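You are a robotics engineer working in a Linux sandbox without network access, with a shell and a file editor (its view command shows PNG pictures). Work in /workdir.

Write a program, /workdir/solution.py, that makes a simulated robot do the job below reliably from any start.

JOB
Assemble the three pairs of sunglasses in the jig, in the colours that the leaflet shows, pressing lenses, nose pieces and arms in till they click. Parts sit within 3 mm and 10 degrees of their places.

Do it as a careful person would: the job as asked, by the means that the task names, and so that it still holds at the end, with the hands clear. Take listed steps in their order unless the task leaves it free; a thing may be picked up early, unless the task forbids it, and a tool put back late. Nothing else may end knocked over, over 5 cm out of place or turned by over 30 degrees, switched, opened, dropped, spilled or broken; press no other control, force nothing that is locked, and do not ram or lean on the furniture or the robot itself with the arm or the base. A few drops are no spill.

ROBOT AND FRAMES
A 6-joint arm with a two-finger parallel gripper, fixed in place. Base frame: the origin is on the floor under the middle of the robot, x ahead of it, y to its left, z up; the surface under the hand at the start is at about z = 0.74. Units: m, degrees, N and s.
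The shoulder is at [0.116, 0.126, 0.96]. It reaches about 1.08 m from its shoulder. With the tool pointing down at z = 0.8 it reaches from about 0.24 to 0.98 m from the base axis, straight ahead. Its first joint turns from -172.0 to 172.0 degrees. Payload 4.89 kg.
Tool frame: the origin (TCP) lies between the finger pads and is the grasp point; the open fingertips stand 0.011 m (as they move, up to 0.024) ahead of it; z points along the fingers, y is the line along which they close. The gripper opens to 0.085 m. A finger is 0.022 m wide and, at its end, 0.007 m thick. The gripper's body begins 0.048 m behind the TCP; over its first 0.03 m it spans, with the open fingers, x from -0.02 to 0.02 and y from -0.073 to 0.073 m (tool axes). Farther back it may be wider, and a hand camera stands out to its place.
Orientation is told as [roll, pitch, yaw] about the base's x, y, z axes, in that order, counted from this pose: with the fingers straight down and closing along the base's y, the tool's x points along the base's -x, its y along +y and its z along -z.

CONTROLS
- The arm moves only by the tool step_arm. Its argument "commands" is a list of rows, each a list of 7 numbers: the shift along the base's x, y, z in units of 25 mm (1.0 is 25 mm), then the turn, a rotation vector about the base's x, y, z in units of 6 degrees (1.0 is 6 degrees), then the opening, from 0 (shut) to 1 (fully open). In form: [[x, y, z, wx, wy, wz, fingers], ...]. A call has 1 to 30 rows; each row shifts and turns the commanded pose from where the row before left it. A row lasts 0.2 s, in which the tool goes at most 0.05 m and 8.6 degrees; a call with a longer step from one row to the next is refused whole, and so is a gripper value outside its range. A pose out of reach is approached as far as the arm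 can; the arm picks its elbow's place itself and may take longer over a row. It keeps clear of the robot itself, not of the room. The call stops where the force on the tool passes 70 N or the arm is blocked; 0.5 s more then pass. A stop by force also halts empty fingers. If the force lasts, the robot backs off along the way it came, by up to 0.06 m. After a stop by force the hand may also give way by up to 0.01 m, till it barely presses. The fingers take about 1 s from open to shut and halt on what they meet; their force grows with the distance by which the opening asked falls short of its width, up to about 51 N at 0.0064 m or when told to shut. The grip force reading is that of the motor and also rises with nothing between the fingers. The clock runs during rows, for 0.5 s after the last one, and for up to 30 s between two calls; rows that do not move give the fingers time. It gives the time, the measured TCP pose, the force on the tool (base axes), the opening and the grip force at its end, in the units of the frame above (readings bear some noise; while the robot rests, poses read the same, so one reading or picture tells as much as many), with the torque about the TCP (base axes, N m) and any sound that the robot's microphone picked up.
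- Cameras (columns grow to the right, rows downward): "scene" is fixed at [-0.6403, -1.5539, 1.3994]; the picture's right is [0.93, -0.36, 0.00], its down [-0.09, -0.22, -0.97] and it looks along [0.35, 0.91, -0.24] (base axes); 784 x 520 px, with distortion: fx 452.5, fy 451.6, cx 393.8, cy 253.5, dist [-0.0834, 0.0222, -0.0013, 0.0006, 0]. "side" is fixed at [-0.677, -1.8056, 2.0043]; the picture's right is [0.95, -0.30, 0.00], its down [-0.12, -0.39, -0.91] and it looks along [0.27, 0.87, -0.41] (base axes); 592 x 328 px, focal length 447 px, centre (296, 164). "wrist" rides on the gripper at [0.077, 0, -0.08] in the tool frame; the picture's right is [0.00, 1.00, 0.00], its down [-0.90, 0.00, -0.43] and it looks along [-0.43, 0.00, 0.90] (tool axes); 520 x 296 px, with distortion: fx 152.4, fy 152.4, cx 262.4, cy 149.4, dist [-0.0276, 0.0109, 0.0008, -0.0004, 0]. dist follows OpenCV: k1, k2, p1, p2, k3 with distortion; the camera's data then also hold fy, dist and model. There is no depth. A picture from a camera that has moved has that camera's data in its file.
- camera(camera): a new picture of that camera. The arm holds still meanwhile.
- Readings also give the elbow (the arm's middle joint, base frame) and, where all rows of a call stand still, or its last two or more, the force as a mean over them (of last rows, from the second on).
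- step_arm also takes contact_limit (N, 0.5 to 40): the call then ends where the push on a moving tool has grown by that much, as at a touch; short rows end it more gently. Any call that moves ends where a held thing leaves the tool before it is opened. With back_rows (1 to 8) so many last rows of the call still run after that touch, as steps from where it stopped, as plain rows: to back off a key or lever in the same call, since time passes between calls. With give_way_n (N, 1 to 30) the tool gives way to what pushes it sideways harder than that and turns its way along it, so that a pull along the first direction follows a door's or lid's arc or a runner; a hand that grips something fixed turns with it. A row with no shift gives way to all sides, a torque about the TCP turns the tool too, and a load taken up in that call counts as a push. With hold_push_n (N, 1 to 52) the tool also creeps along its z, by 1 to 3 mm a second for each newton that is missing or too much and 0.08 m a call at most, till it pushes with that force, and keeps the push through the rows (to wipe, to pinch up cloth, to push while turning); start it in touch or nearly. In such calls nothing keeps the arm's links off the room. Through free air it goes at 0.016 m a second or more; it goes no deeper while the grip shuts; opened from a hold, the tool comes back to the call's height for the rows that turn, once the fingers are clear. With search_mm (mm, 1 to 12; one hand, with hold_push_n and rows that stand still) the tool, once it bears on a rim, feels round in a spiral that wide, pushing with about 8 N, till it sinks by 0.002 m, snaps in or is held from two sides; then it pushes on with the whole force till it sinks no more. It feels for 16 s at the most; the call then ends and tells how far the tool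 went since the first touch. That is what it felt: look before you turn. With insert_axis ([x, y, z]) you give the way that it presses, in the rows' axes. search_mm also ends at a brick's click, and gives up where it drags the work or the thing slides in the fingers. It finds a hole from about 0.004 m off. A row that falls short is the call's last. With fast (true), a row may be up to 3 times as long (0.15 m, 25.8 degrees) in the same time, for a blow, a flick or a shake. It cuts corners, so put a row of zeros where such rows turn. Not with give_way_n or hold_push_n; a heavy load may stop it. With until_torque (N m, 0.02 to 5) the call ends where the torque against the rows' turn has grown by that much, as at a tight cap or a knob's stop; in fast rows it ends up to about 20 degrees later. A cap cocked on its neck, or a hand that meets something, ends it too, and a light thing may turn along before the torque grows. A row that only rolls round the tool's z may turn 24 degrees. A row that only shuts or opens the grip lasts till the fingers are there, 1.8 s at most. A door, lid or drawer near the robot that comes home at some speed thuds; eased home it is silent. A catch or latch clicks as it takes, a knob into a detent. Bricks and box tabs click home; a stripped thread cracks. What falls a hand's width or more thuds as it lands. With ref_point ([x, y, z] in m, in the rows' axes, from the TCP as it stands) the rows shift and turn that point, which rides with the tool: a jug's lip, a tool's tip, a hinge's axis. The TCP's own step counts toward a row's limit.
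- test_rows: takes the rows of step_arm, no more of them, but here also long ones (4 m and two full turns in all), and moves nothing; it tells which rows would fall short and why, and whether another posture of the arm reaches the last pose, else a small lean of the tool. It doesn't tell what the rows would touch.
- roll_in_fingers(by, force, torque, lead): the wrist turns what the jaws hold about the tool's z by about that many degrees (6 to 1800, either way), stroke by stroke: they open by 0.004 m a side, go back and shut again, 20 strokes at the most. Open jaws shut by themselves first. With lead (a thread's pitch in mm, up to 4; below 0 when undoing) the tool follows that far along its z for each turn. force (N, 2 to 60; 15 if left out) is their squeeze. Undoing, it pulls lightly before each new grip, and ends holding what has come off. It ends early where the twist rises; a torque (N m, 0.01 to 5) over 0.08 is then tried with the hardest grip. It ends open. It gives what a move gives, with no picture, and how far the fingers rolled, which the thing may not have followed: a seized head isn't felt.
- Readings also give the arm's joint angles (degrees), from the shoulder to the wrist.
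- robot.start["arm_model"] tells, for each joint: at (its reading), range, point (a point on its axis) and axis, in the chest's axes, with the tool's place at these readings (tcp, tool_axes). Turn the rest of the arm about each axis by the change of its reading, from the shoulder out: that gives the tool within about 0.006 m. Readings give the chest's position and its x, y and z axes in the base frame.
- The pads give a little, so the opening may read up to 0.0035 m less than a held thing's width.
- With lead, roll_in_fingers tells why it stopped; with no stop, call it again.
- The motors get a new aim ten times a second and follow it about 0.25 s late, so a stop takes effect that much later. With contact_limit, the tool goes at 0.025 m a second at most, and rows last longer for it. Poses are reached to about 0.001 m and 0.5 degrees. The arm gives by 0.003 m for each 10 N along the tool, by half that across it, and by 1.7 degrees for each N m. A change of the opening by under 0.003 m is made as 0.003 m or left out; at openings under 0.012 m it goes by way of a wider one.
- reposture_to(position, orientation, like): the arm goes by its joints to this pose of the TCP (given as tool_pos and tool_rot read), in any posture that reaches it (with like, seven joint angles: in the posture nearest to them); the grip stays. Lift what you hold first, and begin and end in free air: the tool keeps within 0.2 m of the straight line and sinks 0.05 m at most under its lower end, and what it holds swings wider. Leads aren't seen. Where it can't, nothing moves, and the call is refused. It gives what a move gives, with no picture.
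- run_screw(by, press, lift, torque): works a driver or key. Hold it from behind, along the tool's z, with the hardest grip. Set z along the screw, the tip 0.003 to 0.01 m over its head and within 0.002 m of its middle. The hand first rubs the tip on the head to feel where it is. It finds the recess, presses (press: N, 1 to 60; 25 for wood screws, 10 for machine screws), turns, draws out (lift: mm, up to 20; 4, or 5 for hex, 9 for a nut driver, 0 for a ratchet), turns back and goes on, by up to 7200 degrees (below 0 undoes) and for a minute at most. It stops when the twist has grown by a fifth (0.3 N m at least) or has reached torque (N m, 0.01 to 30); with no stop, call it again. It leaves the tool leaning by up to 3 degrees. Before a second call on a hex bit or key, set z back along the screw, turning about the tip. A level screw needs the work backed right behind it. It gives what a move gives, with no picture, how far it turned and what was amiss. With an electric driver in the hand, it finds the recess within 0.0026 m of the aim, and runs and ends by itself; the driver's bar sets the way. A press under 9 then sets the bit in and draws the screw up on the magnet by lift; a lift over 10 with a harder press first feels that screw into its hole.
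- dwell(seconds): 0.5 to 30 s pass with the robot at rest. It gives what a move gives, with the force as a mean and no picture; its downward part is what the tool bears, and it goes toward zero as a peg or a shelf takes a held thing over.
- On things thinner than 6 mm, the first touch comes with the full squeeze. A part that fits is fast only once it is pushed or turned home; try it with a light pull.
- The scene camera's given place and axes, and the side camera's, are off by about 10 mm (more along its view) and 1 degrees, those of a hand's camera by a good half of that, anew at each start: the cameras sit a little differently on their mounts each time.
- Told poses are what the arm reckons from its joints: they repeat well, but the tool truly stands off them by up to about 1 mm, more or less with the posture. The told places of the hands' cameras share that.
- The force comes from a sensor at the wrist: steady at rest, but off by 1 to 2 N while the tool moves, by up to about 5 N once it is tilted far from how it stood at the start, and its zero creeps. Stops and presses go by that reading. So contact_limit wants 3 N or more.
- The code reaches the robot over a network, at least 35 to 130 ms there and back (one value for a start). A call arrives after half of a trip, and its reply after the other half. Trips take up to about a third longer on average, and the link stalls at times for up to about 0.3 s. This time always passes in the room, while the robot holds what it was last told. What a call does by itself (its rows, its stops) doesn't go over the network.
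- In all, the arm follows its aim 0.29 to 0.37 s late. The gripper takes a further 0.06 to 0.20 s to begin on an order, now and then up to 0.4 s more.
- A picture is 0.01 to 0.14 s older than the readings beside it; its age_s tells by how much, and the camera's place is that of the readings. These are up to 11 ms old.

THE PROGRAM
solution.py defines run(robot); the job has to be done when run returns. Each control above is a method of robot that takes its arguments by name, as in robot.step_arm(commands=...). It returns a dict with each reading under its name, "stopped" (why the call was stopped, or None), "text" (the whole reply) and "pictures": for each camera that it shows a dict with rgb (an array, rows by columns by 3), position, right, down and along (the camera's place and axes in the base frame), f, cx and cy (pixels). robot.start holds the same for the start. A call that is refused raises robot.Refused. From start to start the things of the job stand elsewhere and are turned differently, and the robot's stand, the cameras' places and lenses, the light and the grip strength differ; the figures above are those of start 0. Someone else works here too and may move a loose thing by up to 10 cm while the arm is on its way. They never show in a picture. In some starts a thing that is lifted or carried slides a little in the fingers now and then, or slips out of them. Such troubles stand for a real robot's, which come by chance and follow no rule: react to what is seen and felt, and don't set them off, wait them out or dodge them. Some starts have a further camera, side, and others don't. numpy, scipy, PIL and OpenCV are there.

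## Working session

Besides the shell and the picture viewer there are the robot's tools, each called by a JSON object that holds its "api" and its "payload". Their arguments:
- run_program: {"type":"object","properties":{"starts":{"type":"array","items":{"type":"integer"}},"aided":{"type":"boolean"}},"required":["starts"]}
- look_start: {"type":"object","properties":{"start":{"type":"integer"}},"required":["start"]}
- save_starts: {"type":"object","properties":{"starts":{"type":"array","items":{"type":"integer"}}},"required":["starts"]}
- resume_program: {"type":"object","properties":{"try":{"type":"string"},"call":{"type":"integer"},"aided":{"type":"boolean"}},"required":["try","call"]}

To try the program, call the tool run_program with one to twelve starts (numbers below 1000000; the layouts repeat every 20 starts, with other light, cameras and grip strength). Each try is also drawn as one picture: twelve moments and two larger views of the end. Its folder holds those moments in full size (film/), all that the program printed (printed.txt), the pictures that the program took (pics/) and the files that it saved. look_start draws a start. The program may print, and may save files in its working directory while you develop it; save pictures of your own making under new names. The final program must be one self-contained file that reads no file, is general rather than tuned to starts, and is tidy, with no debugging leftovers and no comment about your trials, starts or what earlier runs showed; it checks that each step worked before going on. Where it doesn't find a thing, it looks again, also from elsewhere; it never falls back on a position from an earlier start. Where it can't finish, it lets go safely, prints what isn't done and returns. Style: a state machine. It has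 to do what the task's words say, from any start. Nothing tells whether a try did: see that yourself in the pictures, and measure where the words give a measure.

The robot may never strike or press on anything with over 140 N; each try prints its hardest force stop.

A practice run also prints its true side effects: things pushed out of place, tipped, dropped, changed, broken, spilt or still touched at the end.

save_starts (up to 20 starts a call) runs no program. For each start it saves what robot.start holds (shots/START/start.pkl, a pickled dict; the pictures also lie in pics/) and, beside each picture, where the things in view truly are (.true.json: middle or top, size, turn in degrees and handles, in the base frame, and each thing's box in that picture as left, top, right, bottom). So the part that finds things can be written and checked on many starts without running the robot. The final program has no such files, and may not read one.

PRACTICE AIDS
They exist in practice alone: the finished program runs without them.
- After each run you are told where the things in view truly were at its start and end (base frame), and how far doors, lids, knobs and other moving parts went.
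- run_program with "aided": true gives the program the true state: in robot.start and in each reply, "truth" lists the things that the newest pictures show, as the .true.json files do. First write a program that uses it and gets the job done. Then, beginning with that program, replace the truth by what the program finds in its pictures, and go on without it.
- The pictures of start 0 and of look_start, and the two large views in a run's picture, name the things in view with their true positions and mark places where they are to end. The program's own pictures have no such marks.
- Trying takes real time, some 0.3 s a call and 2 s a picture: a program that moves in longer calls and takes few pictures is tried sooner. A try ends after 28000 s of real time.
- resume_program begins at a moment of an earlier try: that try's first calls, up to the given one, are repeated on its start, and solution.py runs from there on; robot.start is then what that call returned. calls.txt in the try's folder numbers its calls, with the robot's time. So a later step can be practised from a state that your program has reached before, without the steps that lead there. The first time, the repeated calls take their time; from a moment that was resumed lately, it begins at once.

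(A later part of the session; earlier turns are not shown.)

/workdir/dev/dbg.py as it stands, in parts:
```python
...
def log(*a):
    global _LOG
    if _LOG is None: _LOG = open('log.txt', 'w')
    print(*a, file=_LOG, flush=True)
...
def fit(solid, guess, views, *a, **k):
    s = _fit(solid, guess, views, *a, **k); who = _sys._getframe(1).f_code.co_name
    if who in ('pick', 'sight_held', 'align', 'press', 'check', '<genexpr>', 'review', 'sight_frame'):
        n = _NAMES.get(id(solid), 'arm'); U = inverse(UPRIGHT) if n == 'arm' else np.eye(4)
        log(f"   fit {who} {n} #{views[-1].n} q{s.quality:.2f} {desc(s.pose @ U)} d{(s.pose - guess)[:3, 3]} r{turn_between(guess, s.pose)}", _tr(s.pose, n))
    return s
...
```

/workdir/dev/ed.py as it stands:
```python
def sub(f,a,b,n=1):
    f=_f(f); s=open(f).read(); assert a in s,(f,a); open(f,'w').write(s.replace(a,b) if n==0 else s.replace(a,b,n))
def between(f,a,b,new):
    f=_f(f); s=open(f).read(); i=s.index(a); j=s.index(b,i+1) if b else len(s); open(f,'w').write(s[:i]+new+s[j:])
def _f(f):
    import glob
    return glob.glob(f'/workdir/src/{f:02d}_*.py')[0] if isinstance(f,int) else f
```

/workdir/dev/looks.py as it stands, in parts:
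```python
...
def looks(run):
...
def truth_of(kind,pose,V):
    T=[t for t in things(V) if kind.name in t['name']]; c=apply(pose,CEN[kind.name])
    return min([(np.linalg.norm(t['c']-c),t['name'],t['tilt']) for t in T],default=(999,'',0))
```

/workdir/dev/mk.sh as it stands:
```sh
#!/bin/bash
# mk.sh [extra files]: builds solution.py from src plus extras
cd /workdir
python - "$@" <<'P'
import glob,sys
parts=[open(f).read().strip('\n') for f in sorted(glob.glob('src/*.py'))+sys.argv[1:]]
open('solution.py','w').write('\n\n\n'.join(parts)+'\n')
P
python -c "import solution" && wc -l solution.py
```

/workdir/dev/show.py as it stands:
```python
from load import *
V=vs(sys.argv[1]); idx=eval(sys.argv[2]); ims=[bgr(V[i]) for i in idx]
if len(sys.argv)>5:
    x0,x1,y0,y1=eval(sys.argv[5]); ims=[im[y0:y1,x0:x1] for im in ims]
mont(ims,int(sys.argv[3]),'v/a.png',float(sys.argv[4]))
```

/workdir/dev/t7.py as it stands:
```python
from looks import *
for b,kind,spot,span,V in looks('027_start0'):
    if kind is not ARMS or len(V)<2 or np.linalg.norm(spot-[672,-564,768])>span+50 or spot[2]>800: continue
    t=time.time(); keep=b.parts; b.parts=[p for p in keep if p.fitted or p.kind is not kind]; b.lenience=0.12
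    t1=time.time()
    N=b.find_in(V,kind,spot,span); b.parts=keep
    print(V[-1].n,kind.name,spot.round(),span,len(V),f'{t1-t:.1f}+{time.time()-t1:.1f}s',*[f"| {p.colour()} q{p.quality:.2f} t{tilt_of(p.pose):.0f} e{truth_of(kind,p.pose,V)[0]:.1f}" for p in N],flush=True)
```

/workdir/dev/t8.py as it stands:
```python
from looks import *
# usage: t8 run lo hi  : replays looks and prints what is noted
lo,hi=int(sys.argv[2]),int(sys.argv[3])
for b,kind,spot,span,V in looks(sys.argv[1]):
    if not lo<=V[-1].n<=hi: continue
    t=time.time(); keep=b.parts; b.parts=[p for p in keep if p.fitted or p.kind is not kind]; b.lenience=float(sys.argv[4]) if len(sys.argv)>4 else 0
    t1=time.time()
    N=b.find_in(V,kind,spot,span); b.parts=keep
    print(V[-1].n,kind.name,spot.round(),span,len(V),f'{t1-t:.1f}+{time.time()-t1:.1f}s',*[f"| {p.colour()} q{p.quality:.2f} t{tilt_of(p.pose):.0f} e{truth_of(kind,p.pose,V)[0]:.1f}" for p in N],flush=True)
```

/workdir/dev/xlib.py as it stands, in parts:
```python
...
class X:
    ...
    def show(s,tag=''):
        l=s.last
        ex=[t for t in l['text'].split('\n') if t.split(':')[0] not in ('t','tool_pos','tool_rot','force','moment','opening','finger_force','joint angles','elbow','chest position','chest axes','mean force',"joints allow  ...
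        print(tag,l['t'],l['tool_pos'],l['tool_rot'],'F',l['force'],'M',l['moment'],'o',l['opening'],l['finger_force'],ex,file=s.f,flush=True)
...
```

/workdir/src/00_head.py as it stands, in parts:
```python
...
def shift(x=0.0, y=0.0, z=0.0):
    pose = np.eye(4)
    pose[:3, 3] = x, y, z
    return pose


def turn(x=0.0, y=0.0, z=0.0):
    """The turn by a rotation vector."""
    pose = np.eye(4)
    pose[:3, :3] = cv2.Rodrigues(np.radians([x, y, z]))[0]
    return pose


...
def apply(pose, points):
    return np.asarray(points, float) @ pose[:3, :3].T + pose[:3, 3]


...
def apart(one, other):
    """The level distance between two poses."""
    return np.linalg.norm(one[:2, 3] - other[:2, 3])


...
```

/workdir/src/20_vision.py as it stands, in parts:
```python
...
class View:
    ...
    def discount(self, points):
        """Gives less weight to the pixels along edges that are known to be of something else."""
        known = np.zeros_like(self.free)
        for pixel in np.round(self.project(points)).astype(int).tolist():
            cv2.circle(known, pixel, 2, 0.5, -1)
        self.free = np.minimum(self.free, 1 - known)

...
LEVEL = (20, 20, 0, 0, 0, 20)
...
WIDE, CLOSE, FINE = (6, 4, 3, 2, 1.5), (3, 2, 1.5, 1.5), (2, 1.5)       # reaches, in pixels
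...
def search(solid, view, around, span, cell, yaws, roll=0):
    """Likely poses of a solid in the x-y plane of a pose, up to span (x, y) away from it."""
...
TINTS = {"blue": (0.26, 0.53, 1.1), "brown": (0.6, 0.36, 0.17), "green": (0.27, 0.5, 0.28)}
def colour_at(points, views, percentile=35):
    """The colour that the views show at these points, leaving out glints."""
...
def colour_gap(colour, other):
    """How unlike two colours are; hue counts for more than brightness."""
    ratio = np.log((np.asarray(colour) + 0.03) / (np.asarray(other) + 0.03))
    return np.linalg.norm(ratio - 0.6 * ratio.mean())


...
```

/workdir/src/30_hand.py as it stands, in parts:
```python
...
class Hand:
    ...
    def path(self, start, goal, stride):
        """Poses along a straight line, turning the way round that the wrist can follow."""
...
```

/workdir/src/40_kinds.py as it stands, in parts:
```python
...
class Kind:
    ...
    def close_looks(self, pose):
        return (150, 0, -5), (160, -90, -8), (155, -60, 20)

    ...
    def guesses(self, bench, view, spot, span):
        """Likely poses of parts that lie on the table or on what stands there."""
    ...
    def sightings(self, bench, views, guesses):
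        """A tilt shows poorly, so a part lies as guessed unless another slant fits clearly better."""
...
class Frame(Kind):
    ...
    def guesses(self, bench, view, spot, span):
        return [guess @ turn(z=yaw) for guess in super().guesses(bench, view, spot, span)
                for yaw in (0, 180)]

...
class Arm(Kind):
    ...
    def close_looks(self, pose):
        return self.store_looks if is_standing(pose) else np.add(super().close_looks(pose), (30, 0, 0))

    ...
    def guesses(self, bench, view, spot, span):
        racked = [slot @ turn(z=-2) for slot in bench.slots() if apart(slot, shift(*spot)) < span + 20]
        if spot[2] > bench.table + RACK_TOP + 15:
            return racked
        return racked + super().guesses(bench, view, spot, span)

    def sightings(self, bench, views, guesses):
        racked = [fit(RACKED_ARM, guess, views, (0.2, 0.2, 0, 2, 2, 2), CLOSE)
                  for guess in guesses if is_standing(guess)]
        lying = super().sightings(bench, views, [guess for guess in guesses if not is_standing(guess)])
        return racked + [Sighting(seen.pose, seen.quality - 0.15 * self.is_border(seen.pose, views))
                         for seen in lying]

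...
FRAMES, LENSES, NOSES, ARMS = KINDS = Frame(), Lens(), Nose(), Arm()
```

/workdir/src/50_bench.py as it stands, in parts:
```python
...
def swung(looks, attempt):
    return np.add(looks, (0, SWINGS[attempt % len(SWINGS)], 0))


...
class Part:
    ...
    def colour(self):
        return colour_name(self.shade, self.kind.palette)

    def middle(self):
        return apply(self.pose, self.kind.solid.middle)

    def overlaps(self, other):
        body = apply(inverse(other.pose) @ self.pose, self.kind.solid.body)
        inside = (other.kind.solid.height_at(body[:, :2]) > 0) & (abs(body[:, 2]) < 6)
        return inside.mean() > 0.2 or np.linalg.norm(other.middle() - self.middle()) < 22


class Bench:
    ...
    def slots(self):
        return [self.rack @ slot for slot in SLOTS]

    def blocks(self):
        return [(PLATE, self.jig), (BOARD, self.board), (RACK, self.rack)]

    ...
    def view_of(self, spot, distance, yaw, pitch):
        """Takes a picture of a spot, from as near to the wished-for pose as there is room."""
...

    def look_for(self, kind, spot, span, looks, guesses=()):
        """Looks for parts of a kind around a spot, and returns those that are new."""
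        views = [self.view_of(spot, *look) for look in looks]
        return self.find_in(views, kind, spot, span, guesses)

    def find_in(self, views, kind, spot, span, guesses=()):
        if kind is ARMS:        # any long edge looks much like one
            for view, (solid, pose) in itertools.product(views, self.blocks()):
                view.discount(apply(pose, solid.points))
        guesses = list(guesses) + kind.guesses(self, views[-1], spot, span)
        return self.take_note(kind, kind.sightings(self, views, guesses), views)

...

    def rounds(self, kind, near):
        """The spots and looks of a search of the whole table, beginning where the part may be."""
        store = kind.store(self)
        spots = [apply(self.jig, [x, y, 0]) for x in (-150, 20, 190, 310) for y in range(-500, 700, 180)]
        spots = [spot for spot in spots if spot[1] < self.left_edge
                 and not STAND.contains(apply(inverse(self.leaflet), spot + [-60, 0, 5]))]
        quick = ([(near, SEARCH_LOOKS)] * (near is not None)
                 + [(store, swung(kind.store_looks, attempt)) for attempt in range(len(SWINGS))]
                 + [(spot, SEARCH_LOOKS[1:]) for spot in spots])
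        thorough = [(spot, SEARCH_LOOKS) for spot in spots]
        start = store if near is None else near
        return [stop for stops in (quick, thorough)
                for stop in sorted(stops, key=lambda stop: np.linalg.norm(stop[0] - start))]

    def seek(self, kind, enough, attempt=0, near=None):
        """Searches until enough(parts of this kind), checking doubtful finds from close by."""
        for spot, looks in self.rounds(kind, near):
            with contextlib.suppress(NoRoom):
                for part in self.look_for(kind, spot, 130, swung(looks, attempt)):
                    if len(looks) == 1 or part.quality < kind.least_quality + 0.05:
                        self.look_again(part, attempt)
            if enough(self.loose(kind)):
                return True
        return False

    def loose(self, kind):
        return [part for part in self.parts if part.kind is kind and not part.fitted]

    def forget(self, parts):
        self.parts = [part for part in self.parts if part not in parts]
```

```bash
cd /workdir && cat > dev/seg.sh <<'E'
#!/bin/bash
# seg.sh run from to
awk -v a=$2 -v b=$3 '/^\[[0-9]+s c/{split($2,x,/[c\]]/); c=x[2]+0} c>=a&&c<=b' /workdir/runs/$1/log.txt | sed 's/  */ /g; s/\[ /[/g; s/ \]/]/g' | cut -c1-190
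E
chmod +x dev/seg.sh; dev/seg.sh 028_start0 1585 1659 | head -60; dev/seg.sh 028_start0 1425 1564 | tail -8;  dev/seg.sh 028_start0 1425 1564 | head -4; dev/seg.sh 028_start0 2042 2096
```

```text
[2019s c1585] choose black arm of pair 3
[2019s c1585] locate black arm of pair 3
 look #114 arm [655.7 -314. 763.8] 24 
 black [2.8 2.4 2.5] q0.85 [722.9 -321.4 763.8] y89.6 t0.0 | true-est [-0.7 -0.5 0.2] y-4.0 t90
[2030s c1594] plan black arm of pair 3
 grip [0. 83.1 12.1] y90.0 t45.0 9 22 0.0 False False take [639.8 -320.8 775.9] y179.6 t45.0
[2030s c1594] pick black arm of pair 3
 fit pick arm #115 q0.94 [723.2 -321.2 763.8] y179.8 t90.0 d[0.3 0.1 0.] r[0. 0. 0.1] | true-est [-0.9 -0.4 0.2] y-4.0 t90
 feel False [640.7 -320.2 774.9] y179.9 t45.1 [-2.1 4.3 1.2] miss [-140.6 -267.7 3.2]
 grip 0.0 -> 9.2 50.6N [640.7 -320.2 774.9] y179.9 t45.1 [-2.4 4.4 1.1]
[2052s c1601] gauge black arm of pair 3
[2052s c1601] set_aside black arm of pair 3
 fit sight_held arm #116 q0.93 [640.1 -499.2 786.2] y-0.1 t0.4 d[0. -0.1 0.] r[-0.1 0. 0.1] | true-est [-0.3 0.2 0.5] y-1.0 t1
 fit sight_held arm #116 q0.99 [638.5 -499.2 786.3] y-0.1 t1.6 d[-1.6 -0. 0.1] r[-0. 1.4 -0.] | true-est [-0.4 0.2 0.4] y-1.0 t1
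 feel True [629. -499.8 852.2] y0.2 t44.8 [-1.3 4.2 2.3] miss [-158.2 -447.7 14.9]
 !! stopped in row 5: it sank and bears again, or is held from two sides; the commanded pose i [628.4 -499.2 827.4] y0.5 t44.9 [-1.1 4. 2.6] 9.2
[2075s c1612] choose black arm of pair 3
[2075s c1612] locate black arm of pair 3
 look #118 arm [639.6 -507.6 813.1] 24
 SETBACK it is no longer where it was
[2082s c1617] recover black arm of pair 3
[2085s c1619] choose black arm of pair 3
[2085s c1619] search black arm of pair 3
 look #120 arm [639.6 -507.6 813.1] 130 
 black [3.3 3.2 2.2] q0.87 [639.6 -499.5 744.8] y-133.0 t87.7 | true-est [-0.5 0.5 1.3] y0.0 t3
[2092s c1625] choose black arm of pair 3
[2092s c1625] locate black arm of pair 3
 look #122 arm [642.5 -510.4 812.6] 24 
 black [3.4 3. 2.2] q0.77 [639.6 -499.4 744.8] y-132.0 t88.0 | true-est [-0.4 0. 1.3] y0.0 t3
[2096s c1630] plan black arm of pair 3
 grip [-0.9 118.7 0.] y116.6 t90.0 4.0 17 3.0 True False take [643.8 -502.4 863.4] y92.4 t10.2
[2096s c1630] pick black arm of pair 3
 fit pick arm #123 q0.79 [640.5 -498.8 744.8] y0.7 t2.8 d[1. 0.6 0.] r[0. -0. -1.7] | true-est [-1. -0.5 1.3] y0.0 t3
 feel False [645.9 -500.9 861.5] y91.0 t10.5 [-0.2 0.7 0.] miss [-153. -452.5 83.2]
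 grip 0.0 -> 4.0 47.0N [644. -501. 861.7] y90.8 t10.5 [-6.8 1.1 0.6]
[2113s c1637] gauge black arm of pair 3
 feel True [637.3 -246.8 856.] y-0.1 t12.5 [-0.2 0.5 0.8] miss [-163.4 -194.3 -15.7]
 fit sight_held arm #124 q0.88 [634.9 -246.3 759.2] y-90.2 t0.3 d[0. 0.7 0.] r[0.3 -0. -0.1] | true-est [-0.8 0.5 0.5] y-90.0 t0
 fit sight_held arm #124 q1.00 [633.2 -246.3 759.2] y-90.2 t1.3 d[-1.7 0. -0.] r[0. 1. 0.] | true-est [-0.3 0.5 0.4] y-90.0 t0
[2123s c1642] align black arm of pair 3
 fit align frame #125 q0.65 [790.3 -118.8 750.5] y-90.2 t0.0 d[0.3 0.8 0.] r[0. 0. 0.] | true-est [0.7 -1.2 -0.] y-90.0 t0
[2126s c1645] set_in black arm of pair 3
 feel True [800.9 -51.8 872.] y-0.1 t11.4 [-0.1 -0.1 1.6] miss [0.5 -0.4 0.9]
 push (5, 12) None [800.6 -51.8 872.] y-0.2 t11.3 peak [0. -0.3 7.2] miss [0.4 -0.2 0.9] 
 !! heard: snap [801. -52.1 870.9] y-0.1 t11.6 [-1.6 -0.3 15.] 4.0
 push (54.0, 6) None [800.7 -52.1 871.1] y-0.2 t11.5 peak [-1.6 -0.3 15.] miss [0.1 -0.5 0.] 
[2143s c1659] check black arm of pair 3
[2143s c1659] choose black arm of pair 3
[2143s c1659] locate white arm of pair 1
 look #127 arm [679.7 -510.2 812.8] 24 
 white [10.3 9.5 7.9] q0.74 [679.7 -499.5 744.8] y-174.2 t89.8 | true-est [0.2 -0.7 1.2] y0.0 t2
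 look #105 arm [1017. 459. 739.8] 130
 look #107 arm [725.3 -80.1 739.8] 130 
 black [3.1 2.6 2.7] q0.79 [674.8 -245.1 746.3] y-21.5 t11.9 | true-est [0.7 -0.7 0.1] y87.0 t81
 cpu 72
[1965s c1564] choose black arm of pair 3
[1965s c1564] locate black arm of pair 3
 look #110 arm [707.2 -185.3 756.9] 24 
 black [2.3 2.1 2.1] q0.86 [675.7 -245.6 744.7] y-21.7 t10.7 | true-est [-0.4 0.1 0.8] y87.0 t81
[1704s c1425] choose black arm of pair 3
[1704s c1425] search black arm of pair 3
 look #62 arm [724.7 -136.9 739.8] 130
 look #63 arm [725.3 -80.1 739.8] 130
[2894s c2042] choose red arm of pair 2
[2894s c2042] search red arm of pair 2
 look #239 arm [711.5 -184.8 739.8] 130 
 red [11.6 2.8 3.3] q0.89 [655.4 -242.6 751.8] y0.1 t0.0 | true-est [-0.8 0.3 0.2] y-90.0 t90
[2909s c2049] choose red arm of pair 2
[2909s c2049] locate red arm of pair 2
 look #242 arm [663.7 -174.4 751.8] 24 
 red [9.5 2.3 2.6] q0.91 [655.5 -242.9 751.8] y0.3 t0.0 | true-est [-0.6 0.5 0.2] y-90.0 t90
[2924s c2058] plan red arm of pair 2
 grip [-0. 20. 23.2] y-90.0 t0.0 11.39672131147541 25.39672131147541 6.0 False True take [655.5 -222.9 775.] y-89.7 t0.0
[2924s c2058] pick red arm of pair 2
 fit pick arm #243 q0.96 [655.6 -243. 751.8] y90.2 t90.0 d[0. -0.2 0.] r[0. 0. -0.1] | true-est [-0.8 0.7 0.2] y-90.0 t90
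 feel False [656.1 -223.2 771.9] y-89.5 t0.4 [-0.2 0.1 0.7] miss [-57. -37.8 -6.8]
 grip 0.0 -> 11.9 50.8N [656.1 -223.2 771.9] y-89.5 t0.4 [-0.4 0.2 0.6]
[2945s c2065] gauge red arm of pair 2
[2945s c2065] set_aside red arm of pair 2
 feel True [705. -322.4 786.2] y0.3 t0.5 [-0.4 0.2 1.1] miss [11.8 -137. 11.2]
[2958s c2070] choose red arm of pair 2
[2958s c2070] locate red arm of pair 2
 look #246 arm [655.7 -314. 763.8] 24 
 red [13.3 3. 3.7] q0.83 [725.2 -322.7 763.8] y88.9 t0.0 | true-est [-0.1 -0.9 0.2] y-5.0 t90
[2970s c2079] plan red arm of pair 2
 grip [0. 83.1 12.1] y90.0 t45.0 9 22 0.0 False False take [642.1 -321.2 775.9] y178.9 t45.0
[2970s c2079] pick red arm of pair 2
 fit pick arm #247 q0.96 [725.5 -322.5 763.8] y179.2 t90.0 d[0.3 0.2 0.] r[0. 0. 0.3] | true-est [-0.4 -0.8 0.2] y-5.0 t90
 feel False [642.2 -320.7 775.] y179.2 t45.2 [-2.2 3. 1.2] miss [-53.8 -135.7 3.4]
 grip 0.0 -> 9.2 50.8N [642.2 -320.7 775.] y179.2 t45.1 [-2. 3.3 1.]
[2990s c2086] gauge red arm of pair 2
[2990s c2086] set_aside red arm of pair 2
 fit sight_held arm #248 q0.87 [720. -499.9 786.4] y-0.1 t0.2 d[0. -0.1 0.] r[-0.1 0. 0.1] | true-est [-0.1 0.1 0.2] y-1.0 t0
 fit sight_held arm #248 q0.99 [718.3 -499.9 786.5] y-0.1 t1.5 d[-1.6 -0. 0.1] r[-0. 1.4 -0.] | true-est [-0.1 0.1 0.2] y-1.0 t0
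 feel True [709.3 -500.3 828.4] y0.0 t44.8 [-1.8 2.9 1.5] miss [7.4 -315.2 -9.8]
[3011s c2096] choose red arm of pair 2
[3011s c2096] locate red arm of pair 2
 look #250 arm [719.6 -508. 813.1] 24
 SETBACK it is no longer where it was
```

```bash
cd /workdir && dev/seg.sh 028_start0 1736 2041 | grep look | awk '{printf "%s%s,%s ", $2,$4,$5}' | cut -c1-900; python dev/show.py 028_start0 "[61,62,63,144,145,146]" 2 1.4
```

```text
#141[711.5,-184.8 #142[724.7,-260.1 #143[725.3,-80.1 #144[554.7,-259.6 #145[555.3,-79.6 #146[894.7,-260.6 #147[895.3,-80.6 #148[724.1,-440.1 #151[843.1,-536. #152[725.8,99.9 #153[554.1,-439.6 #154[1014.7,-261. #155[894.1,-440.6 #156[1015.3,-81. #157[555.8,100.4 #159[699.6,-499.6 #161[699.6,-499.6 #163[699.6,-499.6 #164[895.8,99.4 #165[1014.1,-441. #166[1015.8,99. #167[723.6,-620.1 #168[553.6,-619.6 #169[726.4,279.9 #170[893.6,-620.6 #171[556.4,280.4 #172[896.4,279.4 #173[1013.6,-621. #174[1016.4,279. #175[727.,459.9 #176[557.,460.4 #177[897.,459.4 #178[1017.,459. #180[724.7,-260.1 #182[725.3,-80.1 #184[554.7,-259.6 #186[555.3,-79.6 #188[894.7,-260.6 #190[895.3,-80.6 #192[724.1,-440.1 #194[725.8,99.9 #196[554.1,-439.6 #198[1014.7,-261. #200[894.1,-440.6 #202[1015.3,-81. #205[991.9,-189. #207[555.8,100.4 #209[895.8,99.4 #211[1014.1,-441. #213[1015.8,99. #215[723.6,-620.1 #217[553.6,-619.6 
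```

View /workdir/v/a.png

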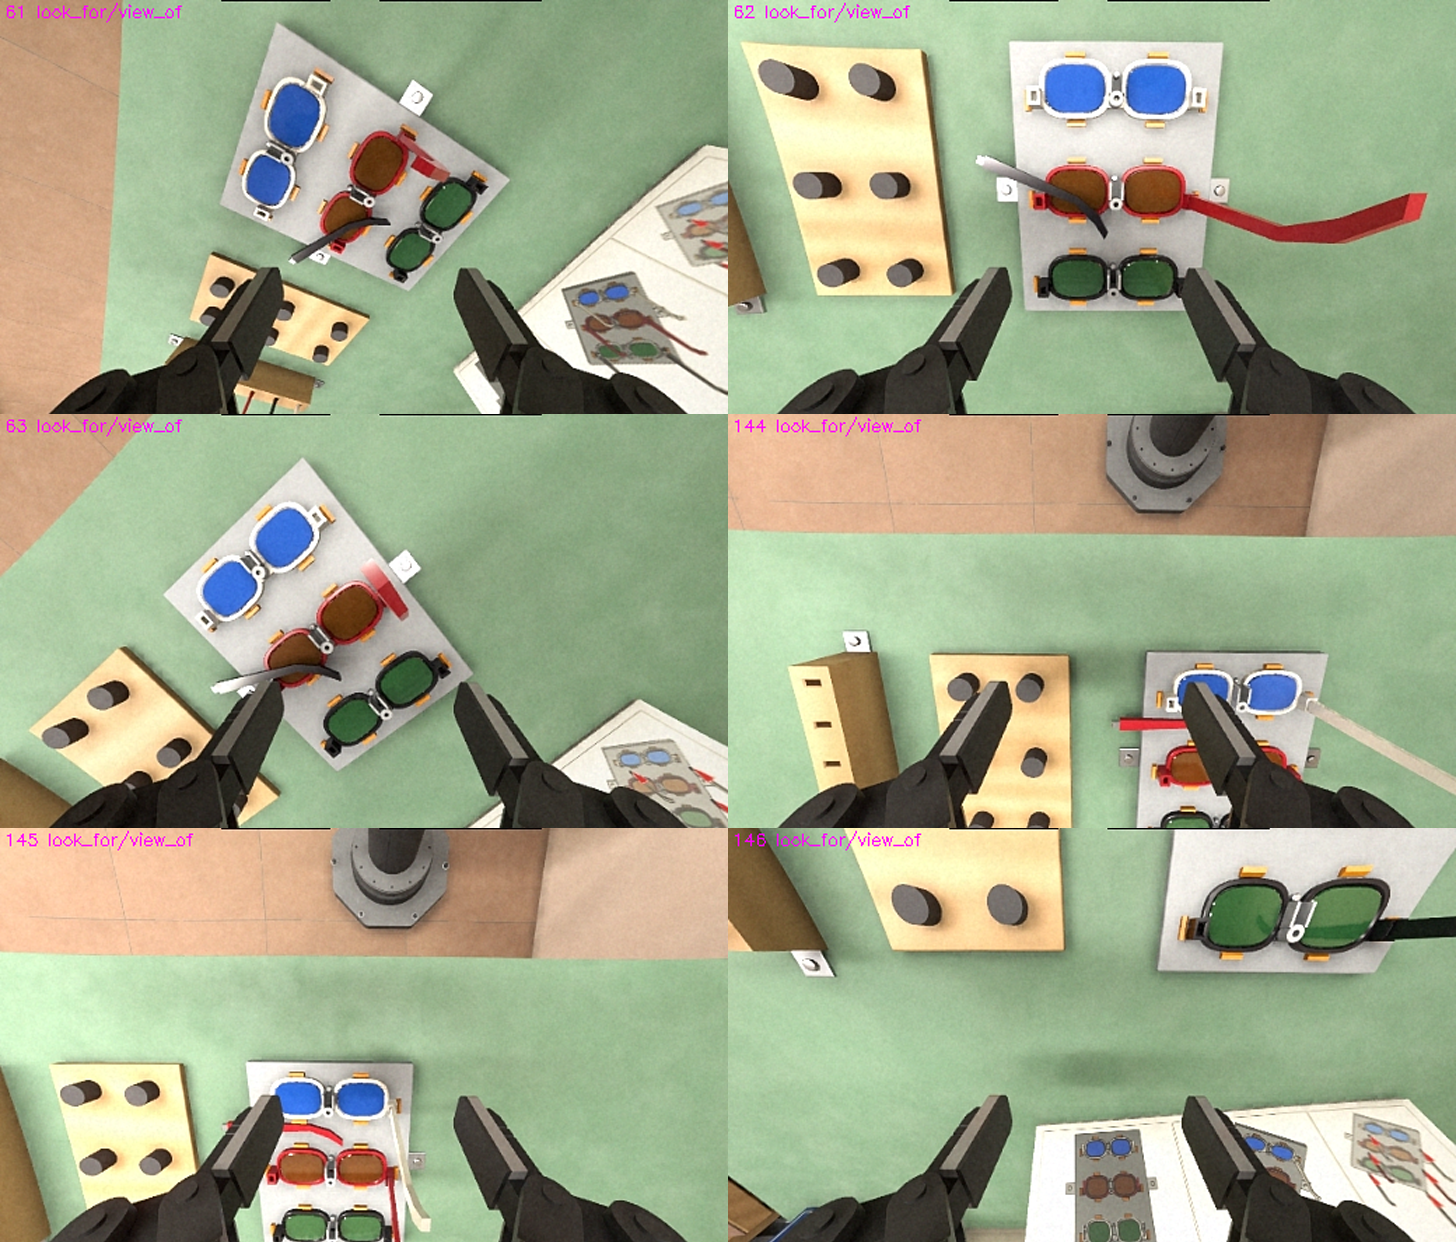

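```bash
cd /workdir && cat > dev/t6.py <<'E'
from looks import *
for b,kind,spot,span,V in looks(sys.argv[1]):
    if V[-1].n not in eval(sys.argv[2]): continue
    b.parts=[p for p in b.parts if p.fitted or p.kind is not kind]
    N=b.find_in(V,kind,spot,span); b.forget(N)
    e=lambda s:(round(float(s.quality),2),int(truth_of(kind,s.pose,V)[0]))
    print('#',V[-1].n,[(p.colour(),*e(p)) for p in N])
    for roll in kind.rolls:
      for h in (5,22):
        F=sorted(search(kind.solid,V[-1],shift(*spot[:2],b.table+h),(span,span),*kind.raster,roll),key=lambda s:-s.quality)
        print('  ',roll,h,[(i,*e(s)) for i,s in enumerate(F[:60]) if e(s)[1]<16 or i in(0,12)])
    g=kind.guesses(b,V[-1],spot,span)
    print('  level',[e(s) for s in [fit(kind.solid,p,V,LEVEL,CLOSE) for p in g] if e(s)[1]<16])
    print('  all',sorted([e(s) for s in kind.sightings(b,V,g) if e(s)[1]<16])[::-1][:5])
E
python dev/t6.py 028_start0 "(62,141,142,143,180)"
```

```text
# 62 []
   0 5 [(0, 0.65, 12), (12, 0.47, 81)]
   0 22 [(0, 0.61, 78), (1, 0.59, 5), (12, 0.46, 62)]
   180 5 [(0, 0.61, 96), (12, 0.47, 92)]
   180 22 [(0, 0.63, 79), (12, 0.44, 7)]
  level [(0.65, 8)]
  all [(0.65, 8), (0.62, 5), (0.62, 4), (0.62, 4), (0.43, 10)]
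# 141 [('white', 0.89, 0)]
   0 5 [(0, 0.61, 7), (12, 0.48, 42)]
   0 22 [(0, 0.59, 10), (12, 0.49, 82)]
   180 5 [(0, 0.56, 61), (12, 0.48, 91), (16, 0.43, 7)]
   180 22 [(0, 0.55, 50), (12, 0.46, 73)]
  level [(0.89, 0), (0.89, 0)]
  all [(0.89, 0), (0.89, 0), (0.81, 0), (0.81, 0), (0.81, 0)]
# 142 [('red', 0.91, 0)]
   0 5 [(0, 0.72, 7), (12, 0.49, 20)]
   0 22 [(0, 0.66, 12), (12, 0.49, 107)]
   180 5 [(0, 0.55, 100), (11, 0.49, 7), (12, 0.49, 50)]
   180 22 [(0, 0.56, 45), (12, 0.49, 16)]
  level [(0.91, 0), (0.91, 0)]
  all [(0.91, 0), (0.91, 0)]
# 143 [('white', 0.85, 0)]
   0 5 [(0, 0.6, 71), (4, 0.53, 7), (12, 0.42, 50)]
   0 22 [(0, 0.57, 67), (4, 0.51, 10), (12, 0.43, 93)]
   180 5 [(0, 0.63, 88), (12, 0.44, 79), (17, 0.41, 7)]
   180 22 [(0, 0.61, 68), (12, 0.42, 15)]
  level [(0.85, 0), (0.85, 0)]
  all [(0.85, 0), (0.85, 0)]
# 180 [('red', 0.89, 0)]
   0 5 [(0, 0.7, 7), (12, 0.48, 20)]
   0 22 [(0, 0.65, 12), (12, 0.49, 103)]
   180 5 [(0, 0.55, 100), (9, 0.49, 7), (12, 0.48, 140)]
   180 22 [(0, 0.57, 45), (12, 0.45, 29), (13, 0.44, 15)]
  level [(0.89, 0), (0.89, 0)]
  all [(0.89, 0), (0.89, 0), (0.81, 1), (0.81, 1), (0.81, 1)]
```

```bash
cd /workdir && dev/seg.sh 028_start0 1736 2041 | head -5; python dev/show.py 028_start0 "[140,141,143]" 3 1.6 "(130,400,0,250)"
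```

```text
[2279s c1736] choose red arm of pair 2
[2279s c1736] search red arm of pair 2
 look #141 arm [711.5 -184.8 739.8] 130 
 white [13.5 8.5 8.9] q0.89 [655.1 -242.8 751.8] y0.2 t0.0 | true-est [-0.3 0.4 0.2] y-90.0 t90
 look #142 arm [724.7 -260.1 739.8] 130
```

View /workdir/v/a.png

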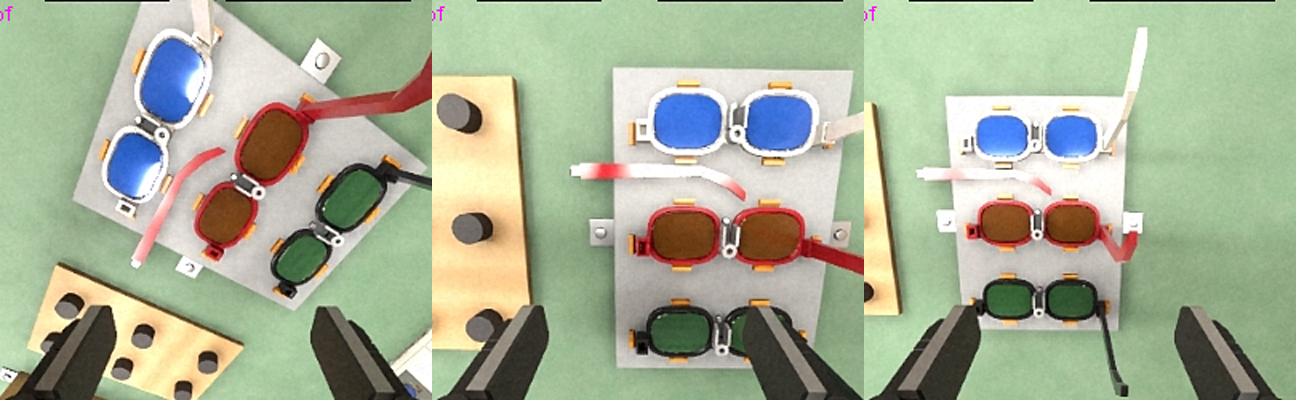

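```bash
cd /workdir && python - <<'E'
import sys; sys.path.insert(0,'dev')
from ed import *
between(50,"    def look_for","    def rounds",'''    def parts_in(self, views, kind, spot, span, least, guesses=()):
        """The parts of a kind that show at least so clearly around a spot."""
        if kind is ARMS:        # any long edge looks much like one
            for view, (solid, pose) in itertools.product(views, self.blocks()):
                view.discount(apply(pose, solid.points))
        sightings = kind.sightings(self, views, [*guesses, *kind.guesses(self, views[-1], spot, span)])
        parts = []
        for seen in sorted(sightings, key=lambda seen: -seen.quality):
            if seen.quality < least:
                break
            shade = min((colour_at(apply(seen.pose, kind.solid.body), [view], kind.unlit_share)
                         for view in views), key=sum) / self.grey
            part = Part(kind, shade, seen.pose, seen.quality)
            if ((kind is not LENSES or colour_gap(shade, TINTS[part.colour()]) < 0.5)
                    and not any(map(part.overlaps, parts))):
                parts.append(part)
        return parts

    def look_for(self, kind, spot, span, looks, doubt=0.0, earlier=()):
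        """Looks around a spot, and notes and returns the parts that were not known."""
        views = [self.view_of(spot, *look) for look in looks]
        parts = self.parts_in(views, kind, spot, span, kind.least_quality - self.lenience - doubt,
                              [part.pose for part in earlier])
        for part, known in itertools.product(parts, self.loose(kind)):
            if (np.linalg.norm(part.middle() - known.middle()) < 7
                    and min(part.quality, known.quality) > kind.least_quality):
                part.shade = known.shade = min(part.shade, known.shade, key=sum)
        self.forget(earlier)
        new = [part for part in parts
               if not any(part.overlaps(known) for known in self.parts if known.kind is kind)]
        self.parts += new
        return new

    def look_again(self, part, attempt):
        """Replaces what is known of a loose part by what close looks show."""
        looks = swung(part.kind.close_looks(part.pose), attempt)
        return self.look_for(part.kind, part.middle(), 24, looks, earlier=[part])

''')
between(50,"            with contextlib.suppress(NoRoom)","            if enough",'''            with contextlib.suppress(NoRoom):
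                for part in self.look_for(kind, spot, 130, swung(looks, attempt), doubt=0.08):
                    if near is not None or len(looks) == 1 or part.quality < kind.least_quality + 0.05:
                        self.look_again(part, attempt)
''')
sub(40,'''        racked = [slot @ turn(z=-2) for slot in bench.slots() if apart(slot, shift(*spot)) < span + 20]
''','''        racked = [slot @ shift(y=17) @ turn(x, 0, z) @ shift(y=-17) for x in (-3, 0, 3) for z in (-2, 2)
                  for slot in bench.slots() if apart(slot, shift(*spot)) < span + 20]
''')
sub(40,"(0.2, 0.2, 0, 2, 2, 2)","(0.3, 0.3, 0, 2, 2, 2)")
for f in ('dev/t7.py','dev/t8.py','dev/t6.py'):
    sub(f,"b.find_in(V,kind,spot,span)","b.parts_in(V,kind,spot,span,kind.least_quality-b.lenience)")
E
grep -n "true-est" runs/028_start0/log.txt | grep "t[3-9]$" | tail -3; python - <<'E'
import sys; sys.path.insert(0,'/workdir/dev')
from looks import *
for b,kind,spot,span,V in looks('028_start0'):
    if kind is ARMS and spot[2]>800 and V[-1].n<275:
        print(V[-1].n,[(p.colour(),round(float(p.quality),2),round(float(truth_of(kind,p.pose,V)[0]),1),truth_of(kind,p.pose,V)[2]) for p in b.parts_in(V,kind,spot,span,.5)])
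E
```

```text
273:   fit pick arm #123 q0.79 [ 640.5 -498.8  744.8] y0.7 t2.8 d[1.  0.6 0. ] r[ 0.  -0.  -1.7] | true-est [-1.  -0.5  1.3] y0.0 t3
309:      white [13.  10.9  9.5] q0.82 [ 679.6 -499.5  744.8] y-160.5 t88.8 | true-est [-0.  -0.2  1.5] y0.0 t4
313:   fit pick arm #133 q0.82 [ 680.  -499.4  744.8] y-0.1 t3.5 d[0.4 0.1 0. ] r[ 0.   0.  -0.3] | true-est [-0.3 -0.3  1.5] y0.0 t4
38 [('black', 0.88, 1.4, 2), ('red', 0.87, 1.3, 2)]
53 [('black', 0.9, 1.4, 2), ('red', 0.83, 1.9, 2)]
58 [('white', 0.87, 1.5, 2), ('black', 0.86, 1.6, 2)]
88 [('white', 0.86, 1.4, 2), ('red', 0.85, 1.5, 2), ('black', 0.82, 1.4, 2), ('white', 0.73, 1.4, 2)]
90 [('white', 0.88, 1.3, 2), ('red', 0.86, 1.4, 2), ('black', 0.82, 40.7, 2), ('black', 0.77, 1.4, 2), ('red', 0.52, 78.7, 2)]
92 [('white', 0.86, 1.4, 2), ('red', 0.84, 1.3, 2), ('black', 0.77, 1.2, 2), ('white', 0.68, 1.3, 2)]
118 [('white', 0.86, 1.2, 2), ('black', 0.85, 1.3, 3)]
120 [('black', 0.89, 1.4, 3), ('red', 0.88, 1.2, 2), ('white', 0.87, 1.4, 2), ('black', 0.8, 1.5, 2), ('red', 0.51, 45.8, 3)]
122 [('black', 0.77, 1.2, 3), ('black', 0.61, 1.4, 2)]
127 [('red', 0.89, 1.3, 2), ('white', 0.73, 1.3, 2)]
132 [('white', 0.81, 1.6, 4), ('red', 0.69, 1.4, 2)]
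137 [('black', 0.89, 1.4, 2), ('red', 0.83, 1.4, 2)]
159 [('white', 0.83, 1.4, 2), ('black', 0.83, 1.2, 2)]
161 [('black', 0.84, 1.3, 2), ('black', 0.84, 40.3, 2), ('red', 0.55, 158.6, 2)]
163 [('white', 0.86, 1.3, 2), ('black', 0.76, 1.6, 2)]
250 [('black', 0.89, 1.2, 2), ('red', 0.81, 1.6, 4)]
252 [('white', 0.81, 1.5, 2), ('red', 0.71, 1.6, 4), ('black', 0.69, 1.4, 2)]
254 [('red', 0.83, 40.3, 2), ('black', 0.69, 1.4, 2), ('red', 0.68, 1.6, 4), ('red', 0.58, 120.9, 4)]
256 [('white', 0.83, 40.4, 2), ('black', 0.79, 1.4, 2), ('red', 0.75, 1.8, 4)]
258 [('white', 0.88, 1.4, 2), ('black', 0.81, 1.3, 2), ('red', 0.77, 1.6, 4)]
```

```bash
cd /workdir && dev/mk.sh dev/dbg.py
```

```text
1830 solution.py
```

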